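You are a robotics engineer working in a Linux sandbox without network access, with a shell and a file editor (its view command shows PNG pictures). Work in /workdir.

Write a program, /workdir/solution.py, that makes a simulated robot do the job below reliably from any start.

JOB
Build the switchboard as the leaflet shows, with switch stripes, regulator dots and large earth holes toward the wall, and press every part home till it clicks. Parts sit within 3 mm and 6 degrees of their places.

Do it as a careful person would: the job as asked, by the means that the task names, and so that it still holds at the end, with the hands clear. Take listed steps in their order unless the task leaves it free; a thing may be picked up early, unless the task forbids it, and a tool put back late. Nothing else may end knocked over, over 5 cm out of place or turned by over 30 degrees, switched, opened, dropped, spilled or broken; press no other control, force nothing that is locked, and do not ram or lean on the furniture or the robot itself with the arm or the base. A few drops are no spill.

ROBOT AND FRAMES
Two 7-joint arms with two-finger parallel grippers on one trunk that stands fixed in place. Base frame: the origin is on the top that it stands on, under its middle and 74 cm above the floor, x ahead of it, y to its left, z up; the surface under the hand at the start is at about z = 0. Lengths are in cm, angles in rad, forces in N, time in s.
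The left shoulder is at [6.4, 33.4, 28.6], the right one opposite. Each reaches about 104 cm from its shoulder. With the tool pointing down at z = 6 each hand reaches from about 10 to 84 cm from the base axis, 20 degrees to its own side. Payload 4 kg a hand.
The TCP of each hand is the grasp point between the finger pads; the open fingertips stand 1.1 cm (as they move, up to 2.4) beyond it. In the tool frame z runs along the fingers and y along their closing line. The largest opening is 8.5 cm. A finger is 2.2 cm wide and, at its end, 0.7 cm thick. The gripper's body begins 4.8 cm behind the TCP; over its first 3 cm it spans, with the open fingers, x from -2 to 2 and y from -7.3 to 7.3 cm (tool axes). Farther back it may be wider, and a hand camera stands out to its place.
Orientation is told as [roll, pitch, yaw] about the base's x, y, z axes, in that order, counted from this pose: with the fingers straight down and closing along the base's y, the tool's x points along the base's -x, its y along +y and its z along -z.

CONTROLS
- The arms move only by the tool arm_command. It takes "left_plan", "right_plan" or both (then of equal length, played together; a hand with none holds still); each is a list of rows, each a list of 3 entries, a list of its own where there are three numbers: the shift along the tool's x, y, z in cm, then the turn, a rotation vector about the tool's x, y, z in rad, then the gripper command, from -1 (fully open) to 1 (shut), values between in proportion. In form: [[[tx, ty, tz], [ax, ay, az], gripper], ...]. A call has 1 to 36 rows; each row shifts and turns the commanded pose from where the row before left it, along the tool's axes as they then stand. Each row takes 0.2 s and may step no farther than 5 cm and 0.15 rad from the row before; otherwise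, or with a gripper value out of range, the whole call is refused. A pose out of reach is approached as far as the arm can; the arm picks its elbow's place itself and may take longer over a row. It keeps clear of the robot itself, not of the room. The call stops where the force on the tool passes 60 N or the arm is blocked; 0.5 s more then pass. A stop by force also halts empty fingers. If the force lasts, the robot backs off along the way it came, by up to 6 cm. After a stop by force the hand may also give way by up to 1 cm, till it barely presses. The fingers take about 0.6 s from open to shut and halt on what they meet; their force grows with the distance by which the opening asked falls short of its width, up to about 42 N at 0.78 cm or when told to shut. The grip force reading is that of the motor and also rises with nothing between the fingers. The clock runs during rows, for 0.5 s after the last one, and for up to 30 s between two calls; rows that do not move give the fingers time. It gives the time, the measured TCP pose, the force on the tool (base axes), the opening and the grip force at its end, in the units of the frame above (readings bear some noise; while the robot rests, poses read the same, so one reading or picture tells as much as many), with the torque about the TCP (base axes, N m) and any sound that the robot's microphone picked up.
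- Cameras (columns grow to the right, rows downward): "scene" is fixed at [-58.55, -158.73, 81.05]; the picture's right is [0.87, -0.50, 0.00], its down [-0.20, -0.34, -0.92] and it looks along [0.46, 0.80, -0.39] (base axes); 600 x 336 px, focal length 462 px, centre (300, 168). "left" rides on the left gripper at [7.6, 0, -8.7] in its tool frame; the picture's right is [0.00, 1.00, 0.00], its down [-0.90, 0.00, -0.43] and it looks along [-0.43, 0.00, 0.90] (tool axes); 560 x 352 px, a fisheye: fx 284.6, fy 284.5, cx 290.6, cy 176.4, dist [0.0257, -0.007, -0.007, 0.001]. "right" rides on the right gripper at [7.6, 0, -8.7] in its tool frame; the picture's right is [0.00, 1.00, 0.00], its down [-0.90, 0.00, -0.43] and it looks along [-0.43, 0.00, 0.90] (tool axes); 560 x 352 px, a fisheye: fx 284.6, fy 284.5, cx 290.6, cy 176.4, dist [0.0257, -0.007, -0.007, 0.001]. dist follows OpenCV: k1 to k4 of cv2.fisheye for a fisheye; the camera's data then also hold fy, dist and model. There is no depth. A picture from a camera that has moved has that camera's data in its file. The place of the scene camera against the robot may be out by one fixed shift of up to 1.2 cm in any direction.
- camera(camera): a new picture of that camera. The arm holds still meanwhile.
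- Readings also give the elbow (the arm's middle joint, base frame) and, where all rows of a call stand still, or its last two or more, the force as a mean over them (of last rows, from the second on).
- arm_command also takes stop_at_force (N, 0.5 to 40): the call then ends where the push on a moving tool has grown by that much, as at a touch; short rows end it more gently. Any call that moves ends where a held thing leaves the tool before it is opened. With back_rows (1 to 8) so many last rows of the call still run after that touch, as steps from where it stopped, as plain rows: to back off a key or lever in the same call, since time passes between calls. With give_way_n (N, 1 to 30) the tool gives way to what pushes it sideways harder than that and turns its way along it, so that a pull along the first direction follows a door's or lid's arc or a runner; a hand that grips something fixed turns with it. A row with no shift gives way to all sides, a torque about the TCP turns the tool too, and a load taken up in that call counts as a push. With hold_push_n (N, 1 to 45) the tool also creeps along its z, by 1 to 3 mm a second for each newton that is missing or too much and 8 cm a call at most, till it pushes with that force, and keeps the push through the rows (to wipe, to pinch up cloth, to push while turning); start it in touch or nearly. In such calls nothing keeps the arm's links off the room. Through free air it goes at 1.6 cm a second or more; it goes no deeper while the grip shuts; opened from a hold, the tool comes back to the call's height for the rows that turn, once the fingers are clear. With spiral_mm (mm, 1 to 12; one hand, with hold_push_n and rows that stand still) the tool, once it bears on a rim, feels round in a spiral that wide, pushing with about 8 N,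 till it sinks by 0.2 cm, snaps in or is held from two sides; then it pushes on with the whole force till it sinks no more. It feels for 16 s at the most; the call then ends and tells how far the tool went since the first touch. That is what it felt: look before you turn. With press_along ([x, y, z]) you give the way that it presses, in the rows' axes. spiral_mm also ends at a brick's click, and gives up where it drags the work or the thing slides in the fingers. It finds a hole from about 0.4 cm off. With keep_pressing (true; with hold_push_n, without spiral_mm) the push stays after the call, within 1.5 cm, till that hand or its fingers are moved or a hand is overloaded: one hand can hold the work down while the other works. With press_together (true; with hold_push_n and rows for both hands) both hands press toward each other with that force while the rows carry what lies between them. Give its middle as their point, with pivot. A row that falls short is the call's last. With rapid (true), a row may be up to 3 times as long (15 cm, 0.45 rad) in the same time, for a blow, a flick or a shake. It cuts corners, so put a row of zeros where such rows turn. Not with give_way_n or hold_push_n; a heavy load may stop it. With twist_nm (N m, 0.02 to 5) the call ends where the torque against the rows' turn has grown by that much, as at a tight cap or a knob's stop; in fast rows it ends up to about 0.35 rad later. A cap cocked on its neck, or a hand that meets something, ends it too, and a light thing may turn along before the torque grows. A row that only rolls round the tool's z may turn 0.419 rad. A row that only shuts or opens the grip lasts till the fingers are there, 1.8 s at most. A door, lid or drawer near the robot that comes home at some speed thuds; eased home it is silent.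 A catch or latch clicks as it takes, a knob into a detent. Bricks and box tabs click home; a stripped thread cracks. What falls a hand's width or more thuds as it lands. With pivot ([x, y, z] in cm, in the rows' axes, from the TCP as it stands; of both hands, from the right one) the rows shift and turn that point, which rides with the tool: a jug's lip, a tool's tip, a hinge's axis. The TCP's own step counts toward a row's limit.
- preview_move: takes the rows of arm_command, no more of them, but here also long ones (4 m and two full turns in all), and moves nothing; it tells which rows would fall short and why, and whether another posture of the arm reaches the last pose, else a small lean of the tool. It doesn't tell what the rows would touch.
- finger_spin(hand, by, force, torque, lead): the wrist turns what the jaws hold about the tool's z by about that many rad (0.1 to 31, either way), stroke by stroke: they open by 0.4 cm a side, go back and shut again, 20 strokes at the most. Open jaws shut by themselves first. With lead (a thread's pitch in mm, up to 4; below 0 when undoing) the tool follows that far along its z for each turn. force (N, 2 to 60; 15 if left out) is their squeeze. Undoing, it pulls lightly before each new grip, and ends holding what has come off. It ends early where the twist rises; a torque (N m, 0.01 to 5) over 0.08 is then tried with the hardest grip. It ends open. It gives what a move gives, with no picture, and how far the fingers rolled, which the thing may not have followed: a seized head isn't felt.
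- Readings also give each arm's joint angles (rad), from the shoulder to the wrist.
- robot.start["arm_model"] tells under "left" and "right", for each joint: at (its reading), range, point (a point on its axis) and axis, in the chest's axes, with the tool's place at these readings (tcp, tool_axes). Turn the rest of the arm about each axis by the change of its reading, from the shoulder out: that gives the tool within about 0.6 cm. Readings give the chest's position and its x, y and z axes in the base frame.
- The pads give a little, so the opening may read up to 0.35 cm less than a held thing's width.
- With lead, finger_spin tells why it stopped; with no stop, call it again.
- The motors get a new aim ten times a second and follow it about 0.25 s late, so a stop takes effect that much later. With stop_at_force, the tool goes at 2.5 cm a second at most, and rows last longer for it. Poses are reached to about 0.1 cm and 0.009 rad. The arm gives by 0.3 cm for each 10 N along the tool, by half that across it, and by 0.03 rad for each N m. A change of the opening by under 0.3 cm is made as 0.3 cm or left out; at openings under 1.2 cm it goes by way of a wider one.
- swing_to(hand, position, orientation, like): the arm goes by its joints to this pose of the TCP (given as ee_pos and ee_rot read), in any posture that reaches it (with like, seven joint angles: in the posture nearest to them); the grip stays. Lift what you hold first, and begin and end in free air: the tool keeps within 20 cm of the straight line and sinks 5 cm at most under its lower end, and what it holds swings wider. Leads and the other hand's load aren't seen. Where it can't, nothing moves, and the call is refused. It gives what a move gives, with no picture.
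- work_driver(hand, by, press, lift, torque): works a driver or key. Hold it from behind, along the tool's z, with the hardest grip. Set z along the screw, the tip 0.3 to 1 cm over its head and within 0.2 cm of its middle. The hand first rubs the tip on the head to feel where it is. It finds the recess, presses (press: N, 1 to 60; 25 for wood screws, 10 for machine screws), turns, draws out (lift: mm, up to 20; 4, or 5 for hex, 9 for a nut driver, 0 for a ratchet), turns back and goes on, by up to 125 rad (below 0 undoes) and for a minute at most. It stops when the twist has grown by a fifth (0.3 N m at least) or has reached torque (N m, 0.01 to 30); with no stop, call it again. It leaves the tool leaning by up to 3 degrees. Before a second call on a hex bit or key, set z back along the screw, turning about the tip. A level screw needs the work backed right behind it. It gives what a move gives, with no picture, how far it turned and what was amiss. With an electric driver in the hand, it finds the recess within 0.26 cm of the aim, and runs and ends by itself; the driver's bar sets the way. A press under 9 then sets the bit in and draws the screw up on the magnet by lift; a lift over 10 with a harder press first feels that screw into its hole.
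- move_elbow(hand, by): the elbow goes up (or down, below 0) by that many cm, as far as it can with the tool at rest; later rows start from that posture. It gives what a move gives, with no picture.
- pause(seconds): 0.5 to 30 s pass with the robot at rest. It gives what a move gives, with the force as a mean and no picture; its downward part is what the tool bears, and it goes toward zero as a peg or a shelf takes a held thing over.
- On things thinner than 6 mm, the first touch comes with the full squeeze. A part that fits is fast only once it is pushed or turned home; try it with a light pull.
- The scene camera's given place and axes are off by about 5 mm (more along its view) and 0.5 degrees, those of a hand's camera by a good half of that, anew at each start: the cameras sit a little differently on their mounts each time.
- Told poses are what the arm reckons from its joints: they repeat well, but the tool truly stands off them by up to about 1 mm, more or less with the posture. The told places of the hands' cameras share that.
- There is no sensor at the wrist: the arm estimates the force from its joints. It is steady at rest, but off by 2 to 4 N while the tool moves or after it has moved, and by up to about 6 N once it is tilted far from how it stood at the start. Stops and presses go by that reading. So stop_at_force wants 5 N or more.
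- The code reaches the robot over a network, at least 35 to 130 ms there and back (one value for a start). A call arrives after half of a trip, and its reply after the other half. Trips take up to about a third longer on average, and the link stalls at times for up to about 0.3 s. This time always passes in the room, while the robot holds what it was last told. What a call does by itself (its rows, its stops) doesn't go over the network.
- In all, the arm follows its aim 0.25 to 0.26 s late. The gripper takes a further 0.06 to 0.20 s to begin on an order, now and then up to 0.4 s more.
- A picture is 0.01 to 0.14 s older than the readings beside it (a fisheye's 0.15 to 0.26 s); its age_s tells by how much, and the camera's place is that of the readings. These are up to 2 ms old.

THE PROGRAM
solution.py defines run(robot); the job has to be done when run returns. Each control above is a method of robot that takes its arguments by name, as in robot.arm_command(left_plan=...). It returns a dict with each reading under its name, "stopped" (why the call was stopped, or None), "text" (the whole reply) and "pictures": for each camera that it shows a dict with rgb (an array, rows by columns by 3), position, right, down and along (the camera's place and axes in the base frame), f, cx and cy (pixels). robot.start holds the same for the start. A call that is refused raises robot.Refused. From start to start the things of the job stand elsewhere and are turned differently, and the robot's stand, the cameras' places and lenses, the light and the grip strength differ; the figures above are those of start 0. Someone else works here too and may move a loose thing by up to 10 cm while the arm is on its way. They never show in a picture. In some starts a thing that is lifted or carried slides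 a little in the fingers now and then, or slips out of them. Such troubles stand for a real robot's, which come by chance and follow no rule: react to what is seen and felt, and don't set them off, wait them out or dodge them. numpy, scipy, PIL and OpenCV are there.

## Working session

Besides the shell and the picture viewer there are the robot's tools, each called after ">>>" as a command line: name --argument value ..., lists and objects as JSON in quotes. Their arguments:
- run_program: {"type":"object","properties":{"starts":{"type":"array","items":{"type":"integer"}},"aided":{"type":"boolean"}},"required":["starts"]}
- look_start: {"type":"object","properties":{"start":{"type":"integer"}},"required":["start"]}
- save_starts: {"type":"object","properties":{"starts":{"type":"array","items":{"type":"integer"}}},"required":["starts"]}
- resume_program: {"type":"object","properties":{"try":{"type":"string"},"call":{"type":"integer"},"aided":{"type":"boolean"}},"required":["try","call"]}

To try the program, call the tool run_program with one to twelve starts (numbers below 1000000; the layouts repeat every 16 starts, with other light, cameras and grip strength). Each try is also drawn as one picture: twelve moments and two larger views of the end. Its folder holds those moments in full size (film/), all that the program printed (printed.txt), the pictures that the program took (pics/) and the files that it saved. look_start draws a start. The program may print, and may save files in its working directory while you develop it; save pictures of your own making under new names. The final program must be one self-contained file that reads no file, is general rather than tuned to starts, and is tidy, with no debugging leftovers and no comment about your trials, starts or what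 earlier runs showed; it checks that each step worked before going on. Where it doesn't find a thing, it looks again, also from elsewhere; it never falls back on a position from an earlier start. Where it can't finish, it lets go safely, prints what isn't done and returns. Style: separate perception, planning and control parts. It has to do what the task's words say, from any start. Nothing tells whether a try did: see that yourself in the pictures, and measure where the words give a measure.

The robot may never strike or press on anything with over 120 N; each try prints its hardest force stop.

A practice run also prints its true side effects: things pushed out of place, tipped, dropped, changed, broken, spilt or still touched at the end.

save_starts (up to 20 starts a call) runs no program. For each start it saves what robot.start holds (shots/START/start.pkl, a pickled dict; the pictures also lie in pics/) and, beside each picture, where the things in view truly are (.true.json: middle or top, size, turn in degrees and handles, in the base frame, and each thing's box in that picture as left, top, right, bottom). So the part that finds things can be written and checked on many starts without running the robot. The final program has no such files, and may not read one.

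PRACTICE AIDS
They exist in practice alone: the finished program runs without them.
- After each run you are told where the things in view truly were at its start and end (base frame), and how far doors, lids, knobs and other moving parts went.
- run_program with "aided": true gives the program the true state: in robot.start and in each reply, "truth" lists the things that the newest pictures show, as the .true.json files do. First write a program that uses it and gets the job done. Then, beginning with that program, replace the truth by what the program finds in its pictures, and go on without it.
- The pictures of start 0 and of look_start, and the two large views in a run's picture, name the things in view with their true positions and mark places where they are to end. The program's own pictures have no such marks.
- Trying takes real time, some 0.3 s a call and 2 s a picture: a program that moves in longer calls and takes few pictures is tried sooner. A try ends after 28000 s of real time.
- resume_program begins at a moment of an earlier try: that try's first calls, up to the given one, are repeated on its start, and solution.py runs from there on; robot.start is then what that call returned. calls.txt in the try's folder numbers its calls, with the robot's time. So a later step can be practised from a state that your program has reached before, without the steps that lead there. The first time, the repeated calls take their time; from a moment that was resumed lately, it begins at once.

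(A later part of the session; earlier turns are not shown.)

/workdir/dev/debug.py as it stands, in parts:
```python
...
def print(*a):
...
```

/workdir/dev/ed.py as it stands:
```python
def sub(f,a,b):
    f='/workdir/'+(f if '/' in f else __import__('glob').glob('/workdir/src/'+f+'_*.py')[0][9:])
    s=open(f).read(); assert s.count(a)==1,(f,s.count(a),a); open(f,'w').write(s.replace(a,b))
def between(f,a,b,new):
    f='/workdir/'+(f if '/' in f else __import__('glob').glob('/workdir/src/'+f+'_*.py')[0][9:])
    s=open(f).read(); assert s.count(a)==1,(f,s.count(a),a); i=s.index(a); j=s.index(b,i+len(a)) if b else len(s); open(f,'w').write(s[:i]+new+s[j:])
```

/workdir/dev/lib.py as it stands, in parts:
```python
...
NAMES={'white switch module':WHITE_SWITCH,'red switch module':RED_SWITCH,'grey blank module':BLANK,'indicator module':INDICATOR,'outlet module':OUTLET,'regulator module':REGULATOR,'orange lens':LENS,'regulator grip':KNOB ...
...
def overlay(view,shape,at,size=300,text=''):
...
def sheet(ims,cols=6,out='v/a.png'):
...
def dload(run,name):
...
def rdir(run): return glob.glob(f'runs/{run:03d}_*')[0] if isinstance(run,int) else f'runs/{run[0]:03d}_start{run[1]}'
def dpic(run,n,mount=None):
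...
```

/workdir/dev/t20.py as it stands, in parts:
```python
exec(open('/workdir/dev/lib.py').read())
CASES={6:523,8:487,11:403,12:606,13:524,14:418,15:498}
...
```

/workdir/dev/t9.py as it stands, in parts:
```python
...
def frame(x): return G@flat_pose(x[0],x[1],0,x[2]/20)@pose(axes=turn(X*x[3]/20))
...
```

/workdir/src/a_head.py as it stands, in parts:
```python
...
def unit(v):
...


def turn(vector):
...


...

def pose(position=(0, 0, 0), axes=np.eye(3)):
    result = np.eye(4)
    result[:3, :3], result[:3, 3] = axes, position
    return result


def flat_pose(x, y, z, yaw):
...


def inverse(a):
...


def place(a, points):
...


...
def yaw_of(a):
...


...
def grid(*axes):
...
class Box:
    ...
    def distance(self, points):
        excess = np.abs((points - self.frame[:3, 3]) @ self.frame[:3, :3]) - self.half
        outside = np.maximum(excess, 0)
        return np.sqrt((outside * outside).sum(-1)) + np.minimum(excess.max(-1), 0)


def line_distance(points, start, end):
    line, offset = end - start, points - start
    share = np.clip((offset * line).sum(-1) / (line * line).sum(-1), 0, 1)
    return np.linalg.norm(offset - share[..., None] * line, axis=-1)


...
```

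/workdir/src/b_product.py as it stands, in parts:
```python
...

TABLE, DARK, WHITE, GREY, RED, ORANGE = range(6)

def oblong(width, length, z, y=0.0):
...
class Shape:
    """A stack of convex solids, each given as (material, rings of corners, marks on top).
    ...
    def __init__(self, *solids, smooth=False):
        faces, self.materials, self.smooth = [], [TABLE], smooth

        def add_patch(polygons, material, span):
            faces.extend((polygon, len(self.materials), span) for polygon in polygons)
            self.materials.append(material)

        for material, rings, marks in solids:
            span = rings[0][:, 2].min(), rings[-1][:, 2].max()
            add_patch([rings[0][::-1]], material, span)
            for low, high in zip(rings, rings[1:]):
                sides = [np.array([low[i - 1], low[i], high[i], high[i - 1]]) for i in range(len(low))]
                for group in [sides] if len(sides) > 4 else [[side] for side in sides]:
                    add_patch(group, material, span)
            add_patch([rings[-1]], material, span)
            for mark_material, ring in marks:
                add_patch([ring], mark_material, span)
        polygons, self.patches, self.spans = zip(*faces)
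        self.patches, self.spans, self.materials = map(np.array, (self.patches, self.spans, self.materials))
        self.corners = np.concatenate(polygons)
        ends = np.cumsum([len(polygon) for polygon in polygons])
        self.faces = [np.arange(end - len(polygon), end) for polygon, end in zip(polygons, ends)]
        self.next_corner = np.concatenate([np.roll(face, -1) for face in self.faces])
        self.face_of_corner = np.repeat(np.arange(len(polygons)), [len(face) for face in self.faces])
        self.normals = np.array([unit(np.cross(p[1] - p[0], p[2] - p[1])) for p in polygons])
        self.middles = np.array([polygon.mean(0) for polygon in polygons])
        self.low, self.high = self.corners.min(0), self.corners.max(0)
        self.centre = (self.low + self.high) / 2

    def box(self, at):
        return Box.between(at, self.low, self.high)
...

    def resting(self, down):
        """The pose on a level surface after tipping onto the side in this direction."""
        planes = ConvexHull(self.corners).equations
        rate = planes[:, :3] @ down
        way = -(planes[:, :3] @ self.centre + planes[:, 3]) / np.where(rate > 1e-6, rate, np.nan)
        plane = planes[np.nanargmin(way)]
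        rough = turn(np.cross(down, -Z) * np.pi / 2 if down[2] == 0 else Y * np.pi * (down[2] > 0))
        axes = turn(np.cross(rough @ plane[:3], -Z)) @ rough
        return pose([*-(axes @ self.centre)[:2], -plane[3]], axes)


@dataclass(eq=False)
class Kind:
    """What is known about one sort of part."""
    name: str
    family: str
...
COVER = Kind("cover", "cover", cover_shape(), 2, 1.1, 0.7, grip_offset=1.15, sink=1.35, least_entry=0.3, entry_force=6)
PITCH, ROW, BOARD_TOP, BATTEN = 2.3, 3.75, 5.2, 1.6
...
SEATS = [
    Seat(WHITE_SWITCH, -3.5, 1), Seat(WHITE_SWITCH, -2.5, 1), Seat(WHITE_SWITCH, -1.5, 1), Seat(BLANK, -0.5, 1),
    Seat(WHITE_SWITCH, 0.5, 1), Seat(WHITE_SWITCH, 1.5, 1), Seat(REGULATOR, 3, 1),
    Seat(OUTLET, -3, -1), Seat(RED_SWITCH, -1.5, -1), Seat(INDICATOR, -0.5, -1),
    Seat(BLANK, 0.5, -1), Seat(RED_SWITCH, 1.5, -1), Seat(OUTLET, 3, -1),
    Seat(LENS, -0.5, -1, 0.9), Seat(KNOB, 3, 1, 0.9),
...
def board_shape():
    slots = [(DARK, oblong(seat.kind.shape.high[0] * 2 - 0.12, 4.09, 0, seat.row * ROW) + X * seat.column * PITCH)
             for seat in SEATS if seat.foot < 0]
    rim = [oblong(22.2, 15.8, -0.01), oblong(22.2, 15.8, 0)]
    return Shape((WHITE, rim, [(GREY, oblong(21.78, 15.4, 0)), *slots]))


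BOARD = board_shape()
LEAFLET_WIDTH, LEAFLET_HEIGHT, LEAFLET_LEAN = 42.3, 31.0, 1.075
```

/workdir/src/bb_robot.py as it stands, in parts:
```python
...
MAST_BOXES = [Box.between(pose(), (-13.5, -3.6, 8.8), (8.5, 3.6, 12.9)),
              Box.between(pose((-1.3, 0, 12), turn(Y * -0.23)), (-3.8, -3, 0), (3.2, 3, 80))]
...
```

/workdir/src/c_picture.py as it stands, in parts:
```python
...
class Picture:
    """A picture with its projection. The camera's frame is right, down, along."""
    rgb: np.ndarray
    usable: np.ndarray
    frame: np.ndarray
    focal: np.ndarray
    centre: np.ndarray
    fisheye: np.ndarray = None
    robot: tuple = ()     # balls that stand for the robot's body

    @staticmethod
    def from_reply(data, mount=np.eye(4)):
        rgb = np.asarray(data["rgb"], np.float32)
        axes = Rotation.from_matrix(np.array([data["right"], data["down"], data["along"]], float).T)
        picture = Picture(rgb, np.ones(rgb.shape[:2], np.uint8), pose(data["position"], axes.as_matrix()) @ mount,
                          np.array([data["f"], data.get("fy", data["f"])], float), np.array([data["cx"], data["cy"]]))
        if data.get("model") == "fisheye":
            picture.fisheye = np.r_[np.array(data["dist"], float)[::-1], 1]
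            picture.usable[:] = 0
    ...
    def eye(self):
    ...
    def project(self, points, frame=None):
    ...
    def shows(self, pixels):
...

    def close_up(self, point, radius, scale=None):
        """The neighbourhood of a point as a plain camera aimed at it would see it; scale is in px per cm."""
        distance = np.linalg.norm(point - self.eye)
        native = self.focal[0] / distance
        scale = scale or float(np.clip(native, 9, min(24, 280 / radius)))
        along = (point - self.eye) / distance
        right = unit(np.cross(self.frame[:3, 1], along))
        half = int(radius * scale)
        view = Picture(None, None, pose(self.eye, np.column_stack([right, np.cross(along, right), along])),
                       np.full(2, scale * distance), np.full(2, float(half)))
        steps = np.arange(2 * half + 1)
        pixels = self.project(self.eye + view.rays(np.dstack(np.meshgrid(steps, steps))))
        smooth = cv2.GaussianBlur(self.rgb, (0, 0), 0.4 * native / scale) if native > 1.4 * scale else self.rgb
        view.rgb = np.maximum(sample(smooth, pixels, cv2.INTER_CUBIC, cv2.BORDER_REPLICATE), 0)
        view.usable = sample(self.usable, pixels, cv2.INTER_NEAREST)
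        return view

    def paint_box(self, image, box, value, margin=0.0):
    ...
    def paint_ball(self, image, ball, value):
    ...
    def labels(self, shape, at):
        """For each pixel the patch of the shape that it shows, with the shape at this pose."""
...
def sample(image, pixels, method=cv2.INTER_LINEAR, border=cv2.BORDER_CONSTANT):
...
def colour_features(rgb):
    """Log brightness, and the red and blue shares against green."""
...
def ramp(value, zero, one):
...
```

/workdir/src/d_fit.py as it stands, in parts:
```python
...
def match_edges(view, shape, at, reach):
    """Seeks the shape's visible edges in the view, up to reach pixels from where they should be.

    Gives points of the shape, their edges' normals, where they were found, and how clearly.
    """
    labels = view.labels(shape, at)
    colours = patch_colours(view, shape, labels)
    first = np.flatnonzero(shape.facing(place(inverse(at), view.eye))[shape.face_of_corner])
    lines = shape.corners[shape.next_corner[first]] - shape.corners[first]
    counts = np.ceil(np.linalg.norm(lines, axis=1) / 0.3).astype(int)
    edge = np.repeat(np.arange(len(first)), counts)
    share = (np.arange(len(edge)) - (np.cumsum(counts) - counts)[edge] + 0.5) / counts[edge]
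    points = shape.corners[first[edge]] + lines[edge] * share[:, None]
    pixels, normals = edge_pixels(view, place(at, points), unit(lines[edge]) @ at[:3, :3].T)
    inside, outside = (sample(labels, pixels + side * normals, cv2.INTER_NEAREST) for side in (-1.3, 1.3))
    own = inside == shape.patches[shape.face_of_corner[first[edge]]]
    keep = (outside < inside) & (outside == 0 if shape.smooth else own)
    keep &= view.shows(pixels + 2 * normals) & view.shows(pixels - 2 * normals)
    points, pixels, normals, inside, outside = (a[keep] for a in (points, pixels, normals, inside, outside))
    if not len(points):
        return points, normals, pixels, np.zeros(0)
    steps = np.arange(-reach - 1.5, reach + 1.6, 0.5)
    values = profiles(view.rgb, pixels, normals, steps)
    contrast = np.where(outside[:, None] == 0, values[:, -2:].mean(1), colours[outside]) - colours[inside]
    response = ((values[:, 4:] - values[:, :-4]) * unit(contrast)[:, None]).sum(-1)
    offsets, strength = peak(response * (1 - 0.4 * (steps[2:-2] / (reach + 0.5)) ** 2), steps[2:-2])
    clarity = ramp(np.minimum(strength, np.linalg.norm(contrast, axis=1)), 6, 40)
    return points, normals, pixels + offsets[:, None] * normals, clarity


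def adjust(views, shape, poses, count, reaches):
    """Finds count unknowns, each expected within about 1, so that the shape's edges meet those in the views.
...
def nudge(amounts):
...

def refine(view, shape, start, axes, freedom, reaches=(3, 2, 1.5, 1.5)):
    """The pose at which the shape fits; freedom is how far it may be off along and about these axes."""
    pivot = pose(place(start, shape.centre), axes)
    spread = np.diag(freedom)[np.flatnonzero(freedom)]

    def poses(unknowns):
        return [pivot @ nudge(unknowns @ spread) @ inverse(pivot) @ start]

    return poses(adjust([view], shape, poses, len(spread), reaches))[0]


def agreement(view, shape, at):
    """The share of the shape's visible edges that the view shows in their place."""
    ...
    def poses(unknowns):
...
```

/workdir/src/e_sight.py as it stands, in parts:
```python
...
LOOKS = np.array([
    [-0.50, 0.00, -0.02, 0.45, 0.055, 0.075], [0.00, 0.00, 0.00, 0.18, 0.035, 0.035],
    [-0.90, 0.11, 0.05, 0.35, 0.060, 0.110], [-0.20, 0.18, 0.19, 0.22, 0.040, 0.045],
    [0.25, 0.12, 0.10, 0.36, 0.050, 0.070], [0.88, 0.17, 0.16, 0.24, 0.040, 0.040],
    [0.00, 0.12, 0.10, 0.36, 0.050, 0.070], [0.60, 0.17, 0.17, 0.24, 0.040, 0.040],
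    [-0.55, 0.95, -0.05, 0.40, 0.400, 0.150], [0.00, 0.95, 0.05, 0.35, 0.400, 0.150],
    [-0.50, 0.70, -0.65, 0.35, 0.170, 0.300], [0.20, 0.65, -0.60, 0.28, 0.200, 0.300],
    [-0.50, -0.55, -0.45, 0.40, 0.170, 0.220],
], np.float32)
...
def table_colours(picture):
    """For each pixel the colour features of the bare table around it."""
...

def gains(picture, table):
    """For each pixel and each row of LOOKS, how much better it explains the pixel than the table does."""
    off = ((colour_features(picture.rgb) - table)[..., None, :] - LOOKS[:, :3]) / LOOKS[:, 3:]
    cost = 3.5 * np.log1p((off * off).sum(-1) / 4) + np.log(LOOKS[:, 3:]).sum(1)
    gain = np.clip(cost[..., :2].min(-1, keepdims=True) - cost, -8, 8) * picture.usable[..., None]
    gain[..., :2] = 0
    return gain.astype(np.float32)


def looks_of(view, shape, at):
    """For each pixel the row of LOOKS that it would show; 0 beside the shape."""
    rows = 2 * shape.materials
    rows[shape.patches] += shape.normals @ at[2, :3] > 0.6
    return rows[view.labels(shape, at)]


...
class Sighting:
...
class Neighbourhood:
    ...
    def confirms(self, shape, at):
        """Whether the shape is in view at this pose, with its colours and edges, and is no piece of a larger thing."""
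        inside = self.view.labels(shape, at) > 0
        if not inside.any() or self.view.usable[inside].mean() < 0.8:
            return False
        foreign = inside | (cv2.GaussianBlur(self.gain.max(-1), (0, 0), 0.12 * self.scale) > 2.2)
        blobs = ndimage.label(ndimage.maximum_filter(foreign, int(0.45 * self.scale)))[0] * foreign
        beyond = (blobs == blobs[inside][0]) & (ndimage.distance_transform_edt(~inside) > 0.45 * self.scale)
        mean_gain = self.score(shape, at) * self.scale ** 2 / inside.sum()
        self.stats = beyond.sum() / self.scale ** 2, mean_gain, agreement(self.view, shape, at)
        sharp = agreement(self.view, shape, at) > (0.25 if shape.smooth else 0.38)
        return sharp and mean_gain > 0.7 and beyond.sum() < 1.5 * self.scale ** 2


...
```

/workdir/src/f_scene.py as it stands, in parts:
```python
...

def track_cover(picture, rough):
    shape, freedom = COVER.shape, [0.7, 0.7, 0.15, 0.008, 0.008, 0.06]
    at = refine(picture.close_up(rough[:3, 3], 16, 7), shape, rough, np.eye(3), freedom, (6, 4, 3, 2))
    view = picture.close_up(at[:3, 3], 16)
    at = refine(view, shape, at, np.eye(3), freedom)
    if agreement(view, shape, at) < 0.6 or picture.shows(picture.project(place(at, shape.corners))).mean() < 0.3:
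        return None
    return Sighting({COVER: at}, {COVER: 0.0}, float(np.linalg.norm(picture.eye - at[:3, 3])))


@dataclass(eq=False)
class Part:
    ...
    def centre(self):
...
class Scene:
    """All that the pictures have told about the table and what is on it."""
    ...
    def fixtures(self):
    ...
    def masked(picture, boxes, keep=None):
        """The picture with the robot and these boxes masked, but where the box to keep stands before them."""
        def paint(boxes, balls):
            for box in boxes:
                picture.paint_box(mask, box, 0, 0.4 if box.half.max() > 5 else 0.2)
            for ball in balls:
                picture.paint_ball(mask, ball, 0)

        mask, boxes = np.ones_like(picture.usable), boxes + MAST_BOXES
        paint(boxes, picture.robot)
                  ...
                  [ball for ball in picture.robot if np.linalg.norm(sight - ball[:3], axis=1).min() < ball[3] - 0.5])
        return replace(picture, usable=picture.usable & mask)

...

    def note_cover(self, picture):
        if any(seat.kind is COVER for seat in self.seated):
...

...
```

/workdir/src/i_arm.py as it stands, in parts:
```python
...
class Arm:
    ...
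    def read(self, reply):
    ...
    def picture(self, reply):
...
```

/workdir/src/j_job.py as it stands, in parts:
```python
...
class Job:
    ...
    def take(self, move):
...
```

View /workdir/v/a.png

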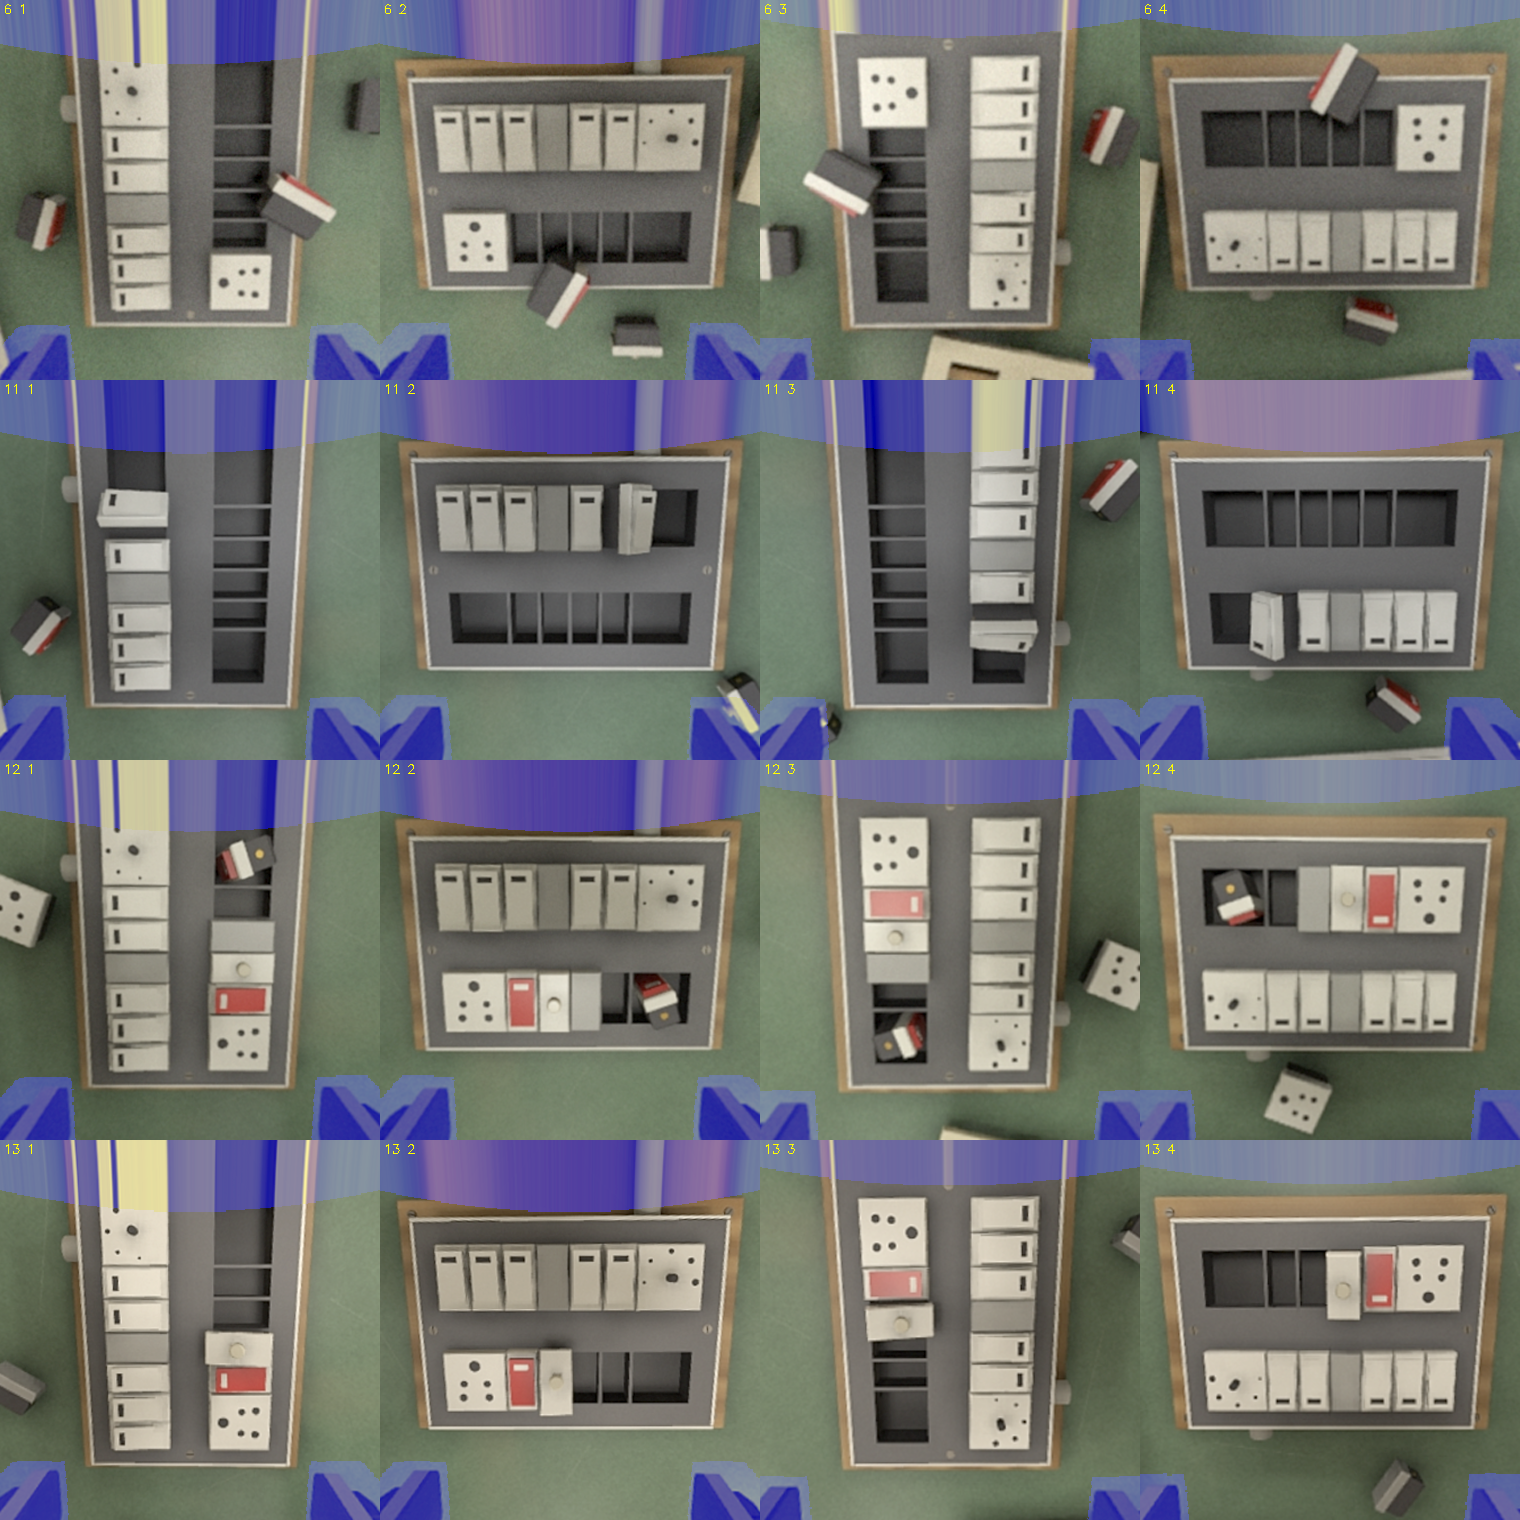

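```bash
cd /workdir; cat > dev/p1.py <<'E'
exec(open('/workdir/dev/ed.py').read())
sub('a','''        return np.sqrt((outside * outside).sum(-1)) + np.minimum(excess.max(-1), 0)
''','''        return np.sqrt((outside * outside).sum(-1)) + np.minimum(excess.max(-1), 0)

    def hides(self, points, eye):
        """Whether the box lies between each point and the eye."""
        start, line = (points - self.frame[:3, 3]) @ self.frame[:3, :3], (eye - points) @ self.frame[:3, :3] + 1e-9
        middle, half = -start / line, np.abs(self.half / line)
        return np.maximum((middle - half).max(-1), 0) < np.minimum((middle + half).min(-1), 1)
''')
sub('a','''def pose(position''','''def turn_between(first, second):
    """The least turn from one direction to another."""
    axis = np.cross(unit(first), unit(second))
    return turn(unit(axis) * np.arctan2(np.linalg.norm(axis), unit(first) @ unit(second)))


def pose(position''')
between('f','def track_cover(','\n\n@dataclass(eq=False)\nclass Part','''def track_cover(picture, rough):
    """The cover near a rough pose, lying level on the battens or on the table; None if it does not show so."""
    shape, height = COVER.shape, BATTEN * (rough[2, 3] > BATTEN / 2)
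    at, freedom = flat_pose(*rough[:2, 3], height, yaw_of(rough)), [0.7, 0.7, 0.02, 0.002, 0.002, 0.06]
    at = refine(picture.close_up(at[:3, 3], 16, 7), shape, at, np.eye(3), freedom, (6, 4, 3, 2))
    view = picture.close_up(at[:3, 3], 16)
    at = refine(view, shape, at, np.eye(3), freedom)
    if agreement(view, shape, at) < 0.6 or picture.shows(picture.project(place(at, shape.corners))).mean() < 0.3:
        return None
    return Sighting({COVER: at}, {COVER: 0.0}, float(np.linalg.norm(picture.eye - at[:3, 3])))
''')
between('f','        def paint(boxes, balls):','        return replace(picture, usable=picture.usable & mask)','''        def paint(boxes, balls, margin):
            for box in boxes:
                picture.paint_box(mask, box, 0, margin * (2 if box.half.max() > 5 else 1))
            for ball in balls:
                picture.paint_ball(mask, ball, 0)

        mask, boxes = np.ones_like(picture.usable), boxes + MAST_BOXES
        paint(boxes, picture.robot, 0.2)
        if keep is not None:
            picture.paint_box(mask, keep, 1, 0.2)
            corners = keep.corners(-0.25)
            paint([box for box in boxes if box.hides(corners, picture.eye).any()],
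                  [ball for ball in picture.robot if line_distance(ball[:3], corners, picture.eye).min() < ball[3] - 0.5],
                  0.05)
''')
sub('e',"        self.stats = beyond.sum() / self.scale ** 2, mean_gain, agreement(self.view, shape, at)\n","")
E
python dev/p1.py; grep -n "recognise" src/*.py
cat > dev/t21.py <<'E'
exec(open('/workdir/dev/lib.py').read())
import random; random.seed(0)
def blk(w,l,z0,z1,y=0,x=0): return (WHITE,[oblong(w,l,z0,y)+X*x,oblong(w,l,z1,y)+X*x],())
BASE=Shape(blk(28.4,20.8,-5.2,-3.9)); HOUS=Shape(blk(22.2,15.8,-3.9,-0.01))
out={k:[] for k in ['plate','slot','wood up','wood side','housing','white up','grey up']}
files=glob.glob('runs/017_start*/p*.pkl'); random.shuffle(files); n=0
for f in files:
    s=int(f.split('start')[1].split('/')[0]); p,d=dpic((17,s),int(f[-8:-4])); b=d['boards'][d['side']]
    if d['load'] or int(f[-8:-4])<70 or not 15<np.linalg.norm(p.eye-b[:3,3])<32 or not p.shows(p.project(b[:3,3])[None])[0]: continue
    p=Scene.masked(p,[]); F=colour_features(p.rgb)-table_colours(p); v=p.close_up(b[:3,3],17,10); pf=replace(p,rgb=(F+10).astype(np.float32)); F=pf.close_up(b[:3,3],17,10).rgb-10
    lab=np.zeros(v.usable.shape,int); l=looks_of(v,BASE,b); lab[l==5]=3; lab[l==4]=4
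    lab[v.labels(HOUS,b)>0]=5
    l=looks_of(v,BOARD,b); lab[l>0]=9; lab[l==7]=1; lab[l==3]=2
    for st in d['seated']:
        l=looks_of(v,st.kind.shape,st.pose(b)); lab[l>0]=9; lab[l==5]=6; lab[l==7]=7
    for i,k in enumerate(out,1):
        m=(cv2.erode((lab==i).astype(np.uint8)*v.usable,np.ones((5,5)))>0)
        if m.sum()>50: out[k].append((F[m][::max(1,m.sum()//200)]))
    n+=1
    if n>120: break
for k,a in out.items():
    A=np.concatenate(a); med=np.array([np.median(x,0) for x in a]); W=np.concatenate([x-np.median(x,0) for x in a])
    print(k,len(a),np.median(A,0).round(3),'sd',((np.percentile(A,84,0)-np.percentile(A,16,0))/2).round(3),'within',((np.percentile(W,84,0)-np.percentile(W,16,0))/2).round(3),'L 5/95',np.percentile(A[:,0],[5,95]))
E
python dev/t21.py
```

```text
src/e_sight.py:142:def recognise(picture, table, point, floor=0.0):
src/f_scene.py:375:            sighting = sighting or recognise(alone, table, part.centre, part.floor)
src/f_scene.py:397:                sighting = recognise(self.without(picture), table, point)
plate 121 [0.07 0.17 0.2 ] sd [0.18 0.03 0.03] within [0.13 0.02 0.03] L 5/95 [-0.21  0.52]
slot 106 [-0.57  0.16  0.17] sd [0.8  0.04 0.05] within [0.59 0.03 0.04] L 5/95 [-1.71  0.81]
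wood up 121 [ 0.08  0.33 -0.11] sd [0.19 0.1  0.06] within [0.16 0.09 0.05] L 5/95 [-0.25  0.41]
wood side 19 [-0.29  0.09 -0.03] sd [0.17 0.14 0.09] within [0.11 0.08 0.06] L 5/95 [-0.68 -0.07]
housing 40 [0.32 0.2  0.04] sd [0.23 0.03 0.06] within [0.15 0.02 0.03] L 5/95 [0.05 0.84]
white up 106 [0.86 0.17 0.16] sd [0.19 0.02 0.03] within [0.09 0.01 0.01] L 5/95 [0.61 1.2 ]
grey up 82 [0.54 0.17 0.18] sd [0.23 0.02 0.03] within [0.07 0.01 0.01] L 5/95 [0.19 0.92]
```

```bash
cd /workdir; cat > dev/p2.py <<'E'
exec(open('/workdir/dev/ed.py').read())
import re
sub('b','TABLE, DARK, WHITE, GREY, RED, ORANGE = range(6)','TABLE, DARK, WHITE, GREY, RED, ORANGE, SLATE, WOOD = range(8)')
sub('b','''        self.centre = (self.low + self.high) / 2
''','''        self.centre = (self.low + self.high) / 2
        self.hulls = [ConvexHull(np.concatenate(rings)).equations for _, rings, _ in solids]
''')
sub('b','''    def resting(self, down):''','''    def surface(self, count):
        """About this many points spread over the outside, with the face of each and the area it stands for."""
        first, second = self.corners, self.corners[self.next_corner]
        triangles = np.stack([first, second, self.middles[self.face_of_corner]], 1)
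        areas = np.cumsum(np.linalg.norm(np.cross(first - second, first - triangles[:, 2]), axis=1) / 2)
        chosen = np.searchsorted(areas, (np.arange(count) + 0.5) * areas[-1] / count)
        points = np.einsum("nk,nkd->nd", np.random.dirichlet(np.ones(3), count), triangles[chosen])
        faces = self.face_of_corner[chosen]
        beyond = points + 0.03 * self.normals[faces]
        outside = np.all([(beyond @ hull[:, :3].T + hull[:, 3]).max(1) > 0 for hull in self.hulls], 0)
        return points[outside], faces[outside], areas[-1] / count

    def resting(self, down):''')
between('b','    rim = [oblong(22.2, 15.8, -0.01)','LEAFLET_WIDTH,','''    housing = [oblong(22.2, 15.8, -0.01), oblong(22.2, 15.8, 0)]
    return Shape((WHITE, housing, [(SLATE, oblong(21.78, 15.4, 0)), *slots]))


BOARD = board_shape()
STAND = Shape((WOOD, [oblong(28.4, 20.8, z) for z in (-BOARD_TOP, 1.3 - BOARD_TOP)], ()),
              (WHITE, [oblong(22.2, 15.8, z) for z in (1.3 - BOARD_TOP, 0)], ()))
''')
sub('c','''    robot: tuple = ()     # balls that stand for the robot's body
''','''    robot: tuple = ()     # balls that stand for the robot's body
    screens: tuple = ()   # boxes that may hide some of what is sought
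''')
sub('c','''    def close_up(self''','''    def screened(self, points):
        return np.any([np.zeros(len(points), bool)] + [box.hides(points, self.eye) for box in self.screens], 0)

    def close_up(self''')
sub('c','''np.full(2, scale * distance), np.full(2, float(half)))''','''np.full(2, scale * distance), np.full(2, float(half)), screens=self.screens)''')
sub('d','''view.shows(pixels - 2 * normals)
''','''view.shows(pixels - 2 * normals) & ~view.screened(place(at, points))
''')
sub('d','def refine(view, shape','def refine(views, shape')
sub('d','''        return [pivot @ nudge(unknowns @ spread) @ inverse(pivot) @ start]

    return poses(adjust([view], shape''','''        return [pivot @ nudge(unknowns @ spread) @ inverse(pivot) @ start] * len(views)

    return poses(adjust(views, shape''')
for f in ['src/d_fit.py','src/e_sight.py','src/f_scene.py']:
    s=open(f).read()
    s=re.sub(r'(?<!def )refine\((view|coarse|wide\.view|near\.view|picture\.close_up\(at\[:3, 3\], 16, 7\)),',r'refine([\1],',s); open(f,'w').write(s)
sub('e','''    [-0.50, -0.55, -0.45''','''    [-0.05, 0.17, 0.20, 0.20, 0.040, 0.045], [0.10, 0.17, 0.20, 0.18, 0.035, 0.040],
    [-0.30, 0.30, -0.15, 0.30, 0.120, 0.120], [0.08, 0.36, -0.13, 0.20, 0.090, 0.070],
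    [-0.50, -0.55, -0.45''')
between('e','def gains(picture, table):','def looks_of','''def gains(picture, table, backdrop=np.arange(len(LOOKS)) < 2):
    """For each pixel and each row of LOOKS, how much better it explains the pixel than the backdrop's rows do."""
    off = ((colour_features(picture.rgb) - table)[..., None, :] - LOOKS[:, :3]) / LOOKS[:, 3:]
    cost = 3.5 * np.log1p((off * off).sum(-1) / 4) + np.log(LOOKS[:, 3:]).sum(1)
    gain = np.clip(np.where(backdrop, cost, np.inf).min(-1, keepdims=True) - cost, -8, 8) * picture.usable[..., None]
    gain[..., :2] = 0
    return gain.astype(np.float32)


''')
E
python dev/p2.py; grep -n "refine(" src/*.py | cut -c1-150
cat > src/ee_stray.py <<'E'


# ======================================================================================
# Perception: parts that lie on other things, in any pose
# ======================================================================================

def backdrop_of(view, things):
    """For each pixel the rows of LOOKS that these (shape, pose) things explain; later ones stand in front."""
    materials = np.zeros(view.usable.shape, np.uint8)
    for shape, at in things:
        labels = view.labels(shape, at)
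        materials[labels > 0] = shape.materials[labels[labels > 0]]
    present = materials[..., None] == np.arange(len(LOOKS)) // 2
    present[..., 2 * WOOD:2 * WOOD + 2] |= present[..., :1]
    return ndimage.maximum_filter(present, (3, 3, 1))


class Evidence:
    """What several views say about each small cube of a region: the gains of the pixels in which it shows."""

    def __init__(self, views, view_gains, centre, reach, step):
        self.step, self.low = step, np.array([centre[0] - reach, centre[1] - reach, step / 2])
        axes = [np.arange(start, end, step) for start, end in zip(self.low, [*(centre[:2] + reach), 11.5])]
        self.points, self.size = grid(*axes), np.array([len(axis) for axis in axes])
        self.sights = unit(np.array([view.eye for view in views]) - centre)
        self.gains = [sample(gain, view.project(self.points), cv2.INTER_NEAREST) * ~view.screened(self.points)[:, None]
                      for view, gain in zip(views, view_gains)]

    def peaks(self, shape, count):
        """The places where most speaks for a thing of this size and these materials."""
        rows = np.isin(np.arange(len(LOOKS)) // 2, shape.materials[1:])
        votes = sum(np.clip(gain[:, rows].max(1), -2, 4) for gain in self.gains).reshape(self.size)
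        votes = ndimage.gaussian_filter(votes, np.array([1, 1, 0]) * shape.high[1] / 3 / self.step + 0.5).ravel()
        for _ in range(count):
            point = self.points[votes.argmax()]
            votes[np.linalg.norm((self.points - point)[:, :2], axis=1) < 1.5 * shape.high[1]] = -np.inf
            yield point

    def scores(self, shape, surface, centres, turns):
        """For each pose the gain over the shape's outline, in square cm, as a mean of the views."""
        points, faces, area = surface
        points = (points - shape.centre) @ np.swapaxes(turns, 1, 2) + centres[:, None]
        normals = shape.normals[faces] @ np.swapaxes(turns, 1, 2)
        cubes = np.clip(((points - self.low) / self.step).round().astype(int), 0, self.size - 1)
        index = cubes @ [self.size[1] * self.size[2], self.size[2], 1] * len(LOOKS)
        index += 2 * shape.materials[shape.patches[faces]] + (normals[..., 2] > 0.6)
        total = sum(gain.take(index) * np.maximum(normals @ sight, 0) for gain, sight in zip(self.gains, self.sights))
        return (total / len(self.gains) - 10 * ramp(points[..., 2], 0, -0.5)).sum(1) * area

    def likely_poses(self, kind, point):
        """A random search around the point that narrows down; gives the best poses that it ends with."""
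        shape, surface = kind.shape, kind.shape.surface(500)
        size, count = np.linalg.norm(shape.high - shape.centre), 3000
        centres = point + np.random.normal(0, [0.25 * size, 0.25 * size, 0.7], (count, 3))
        turns = turn(np.random.uniform(-np.pi, np.pi, (count, 1)) * Z)
        turns = (turn(np.random.normal(0, 0.15, (count, 3))) if kind is COVER else Rotation.random(count).as_matrix()) @ turns
        scores = self.scores(shape, surface, centres, turns)
        for spread, count in zip(np.geomspace(0.25, 0.015, 50) * size, np.geomspace(400, 12, 50).astype(int)):
            best, tries = np.argsort(-scores)[:count], 1 + 250 // count
            centres, turns, scores = centres[best], turns[best], scores[best]
            steps = np.random.normal(0, spread, (tries * count, 6)) * np.random.rand(tries * count, 6) ** 0.5
            new_centres = np.tile(centres, (tries, 1)) + steps[:, :3]
            new_turns = turn(steps[:, 3:] * 2 / size) @ np.tile(turns, (tries, 1, 1))
            new_scores = self.scores(shape, surface, new_centres, new_turns)
            choice = np.r_[scores, new_scores].reshape(-1, count).argmax(0) * count + np.arange(count)
            centres, turns, scores = (np.concatenate(pair)[choice] for pair in
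                                      ((centres, new_centres), (turns, new_turns), (scores, new_scores)))
        return [pose(centre, axes) @ pose(-shape.centre) for centre, axes in zip(centres, turns)]


def locate_stray(pictures, things, kind, centre):
    """The pose of a part of this kind that lies anyhow on or among the known things, or None."""
    shape, fits = kind.shape, []
    size = float(np.linalg.norm(shape.high - shape.centre))
    views = [picture.close_up(centre, 24, 8) for picture in pictures]
    view_gains = [gains(view, table_colours(view), backdrop_of(view, things)) for view in views]
    surface = shape.surface(4000)
    for point in Evidence(views, view_gains, centre, 20, 0.5).peaks(shape, 2):
        evidence = Evidence(views, view_gains, point, 1.5 * size + 1, 0.12 + 0.025 * size)
        close = [picture.close_up(point, size + 3) for picture in pictures]
        for at in evidence.likely_poses(kind, point):
            at = refine(close, shape, at, np.eye(3), [0.15] * 3 + [0.2 / size] * 3, (4, 3, 2, 1.5))
            gain = evidence.scores(shape, surface, place(at, shape.centre)[None], at[None, :3, :3])[0]
            fit = np.sort([agreement(view, shape, at) for view in close])[len(close) // 3:].mean()
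            fits.append((gain * fit, gain, fit, at))
    return sorted(fits, key=lambda fit: -fit[0])
E
cat > dev/p3.py <<'E'
exec(open('/workdir/dev/ed.py').read())
sub('f','''    def note_cover(self, picture):''','''    def find_stray(self, pictures, kind, centre):
        """Seeks a part of this kind on the board, on the cover and near the centre."""
        covers = [part for part in self.parts if part.kind is COVER]
        things = [(COVER.shape, part.pose) for part in covers] + [(STAND, self.board), (BOARD, self.board)]
        things += [(seat.kind.shape, seat.pose(self.board)) for seat in self.seated]
        *stand, conduit = self.fixtures()
        screens = [Box(box.frame, box.half - 0.2) for box in stand]
        others = [self.leaflet, conduit] + [part.box for part in self.parts if part not in covers]
        pictures = [replace(self.masked(picture, others), screens=screens) for picture in pictures]
        return locate_stray(pictures, things, kind, centre)

    def note_cover(self, picture):''')
E
python dev/p3.py; cat dev/build.py
cat > dev/t22.py <<'E'
exec(open('/workdir/dev/lib.py').read())
CASES={6:523,8:487,11:403,12:606,13:524,14:418,15:498}
ims=[]
for s in [int(a) for a in sys.argv[1:]] or CASES:
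    job,n,i=dload((17,s),f'd{CASES[s]:04d}'); sc=job.scene; kind=SEATS[i].kind
    P=[dpic((17,s),int(f[-8:-4])) for f in sorted(glob.glob(rdir((17,s))+'/p*.pkl')) if int(f[-8:-4])>n]
    T=[t for _,d in P for t in d['truth'] if NAMES.get(t['name']) is kind and t['centre'][2]>3 and not any(np.linalg.norm(t['centre'] - place(x.pose(sc.board), x.kind.shape.centre)) < 0.4 for x in sc.seated)][0]
    t0=time.time(); F=sc.find_stray([p for p,_ in P],kind,sc.board[:3,3]); at=F[0][3]
    print(s,kind.name,len(P),f'{time.time()-t0:.1f}s','err',place(at,kind.shape.centre)-T['centre'],'tilt',round(np.degrees(np.arccos(at[2,2]))),T['tilt'],[(round(f[1]),round(f[2],2)) for f in F[:24:3]])
    ims+=[overlay(p.close_up(np.array(T['centre']),5),kind.shape,at,190,f'{s}') for p,_ in (P*2)[:4]]
sheet(ims,8)
E
python dev/t22.py
```

```text
src/d_fit.py:73:def refine(views, shape, start, axes, freedom, reaches=(3, 2, 1.5, 1.5)):
src/d_fit.py:127:        at = refine([view], shape, refine([coarse], shape, at, axes, freedom, (3, 2)), axes, freedom)
src/d_fit.py:138:    at = refine([view], kind.shape, home, home[:3, :3], [0.2, 0.2, 0.3, 0.02, 0.02, 0.03], (4, 3, 2, 1.5))
src/e_sight.py:126:        rough = refine([wide.view], guessed.shape, rough, np.eye(3), LEVEL, (4, 3, 2))
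src/e_sight.py:133:                    at = refine([near.view], kind.shape, at, np.eye(3), LEVEL, (3, 2, 1.5))
src/f_scene.py:112:    at = refine([picture.close_up(at[:3, 3], 16, 7)], shape, at, np.eye(3), freedom, (6, 4, 3, 2))
src/f_scene.py:114:    at = refine([view], shape, at, np.eye(3), freedom)
import sys,glob
src=''.join(open(f).read() for f in sorted(glob.glob('/workdir/src/*.py'),key=lambda f:f.split('/')[-1].split('_')[0]))
a=dict(x.split('=') for x in sys.argv[1:] if '=' in x)
if 'final' not in sys.argv: src+=open('/workdir/dev/debug.py').read()+f"\nRESUME={a.get('resume','')!r}; STOP={a.get('stop',16)}\n"+(open(a['extra']).read() if 'extra' in a else '')
compile(src,'s','exec'); open('/workdir/solution.py','w').write(src); print(len(src.splitlines()),'lines')
6 red switch 4 3.9s err [-0.01 -0.04  0.06] tilt 85 86 [(35, np.float64(0.78)), (34, np.float64(0.77)), (33, np.float64(0.68)), (33, np.float64(0.66)), (7, np.float64(0.34)), (7, np.float64(0.28)), (5, np.float64(0.31)), (5, np.float64(0.27))]
8 outlet 4 4.2s err [-0.02 -0.05  0.11] tilt 26 26 [(54, np.float64(0.84)), (55, np.float64(0.4)), (55, np.float64(0.39)), (55, np.float64(0.39)), (55, np.float64(0.36)), (42, np.float64(0.28)), (36, np.float64(0.28)), (27, np.float64(0.29))]
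11 white switch 4 3.8s err [-0.08 -0.02  0.19] tilt 37 39 [(34, np.float64(0.72)), (34, np.float64(0.38)), (33, np.float64(0.35)), (32, np.float64(0.35)), (24, np.float64(0.37)), (14, np.float64(0.29)), (15, np.float64(0.2)), (10, np.float64(0.24))]
12 red switch 4 4.0s err [-0.    0.14  0.09] tilt 79 82 [(22, np.float64(0.59)), (21, np.float64(0.59)), (22, np.float64(0.53)), (16, np.float64(0.28)), (0, np.float64(0.06)), (0, np.float64(0.01)), (-1, np.float64(0.0)), (0, np.float64(0.11))]
13 indicator 4 4.1s err [-0.07  0.03  0.03] tilt 13 14 [(28, np.float64(0.74)), (28, np.float64(0.73)), (28, np.float64(0.72)), (28, np.float64(0.73)), (27, np.float64(0.73)), (27, np.float64(0.68)), (30, np.float64(0.53)), (28, np.float64(0.43))]
14 outlet 4 3.9s err [-0.03  0.04  0.03] tilt 23 26 [(69, np.float64(0.46)), (70, np.float64(0.45)), (68, np.float64(0.45)), (68, np.float64(0.44)), (67, np.float64(0.45)), (67, np.float64(0.45)), (66, np.float64(0.44)), (72, np.float64(0.39))]
15 red switch 4 3.7s err [-0.11 -0.09 -0.21] tilt 5 0 [(42, np.float64(0.83)), (40, np.float64(0.66)), (40, np.float64(0.66)), (38, np.float64(0.69)), (0, np.float64(0.0)), (-17, np.float64(0.19)), (-17, np.float64(0.27)), (-19, np.float64(0.31))]
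```

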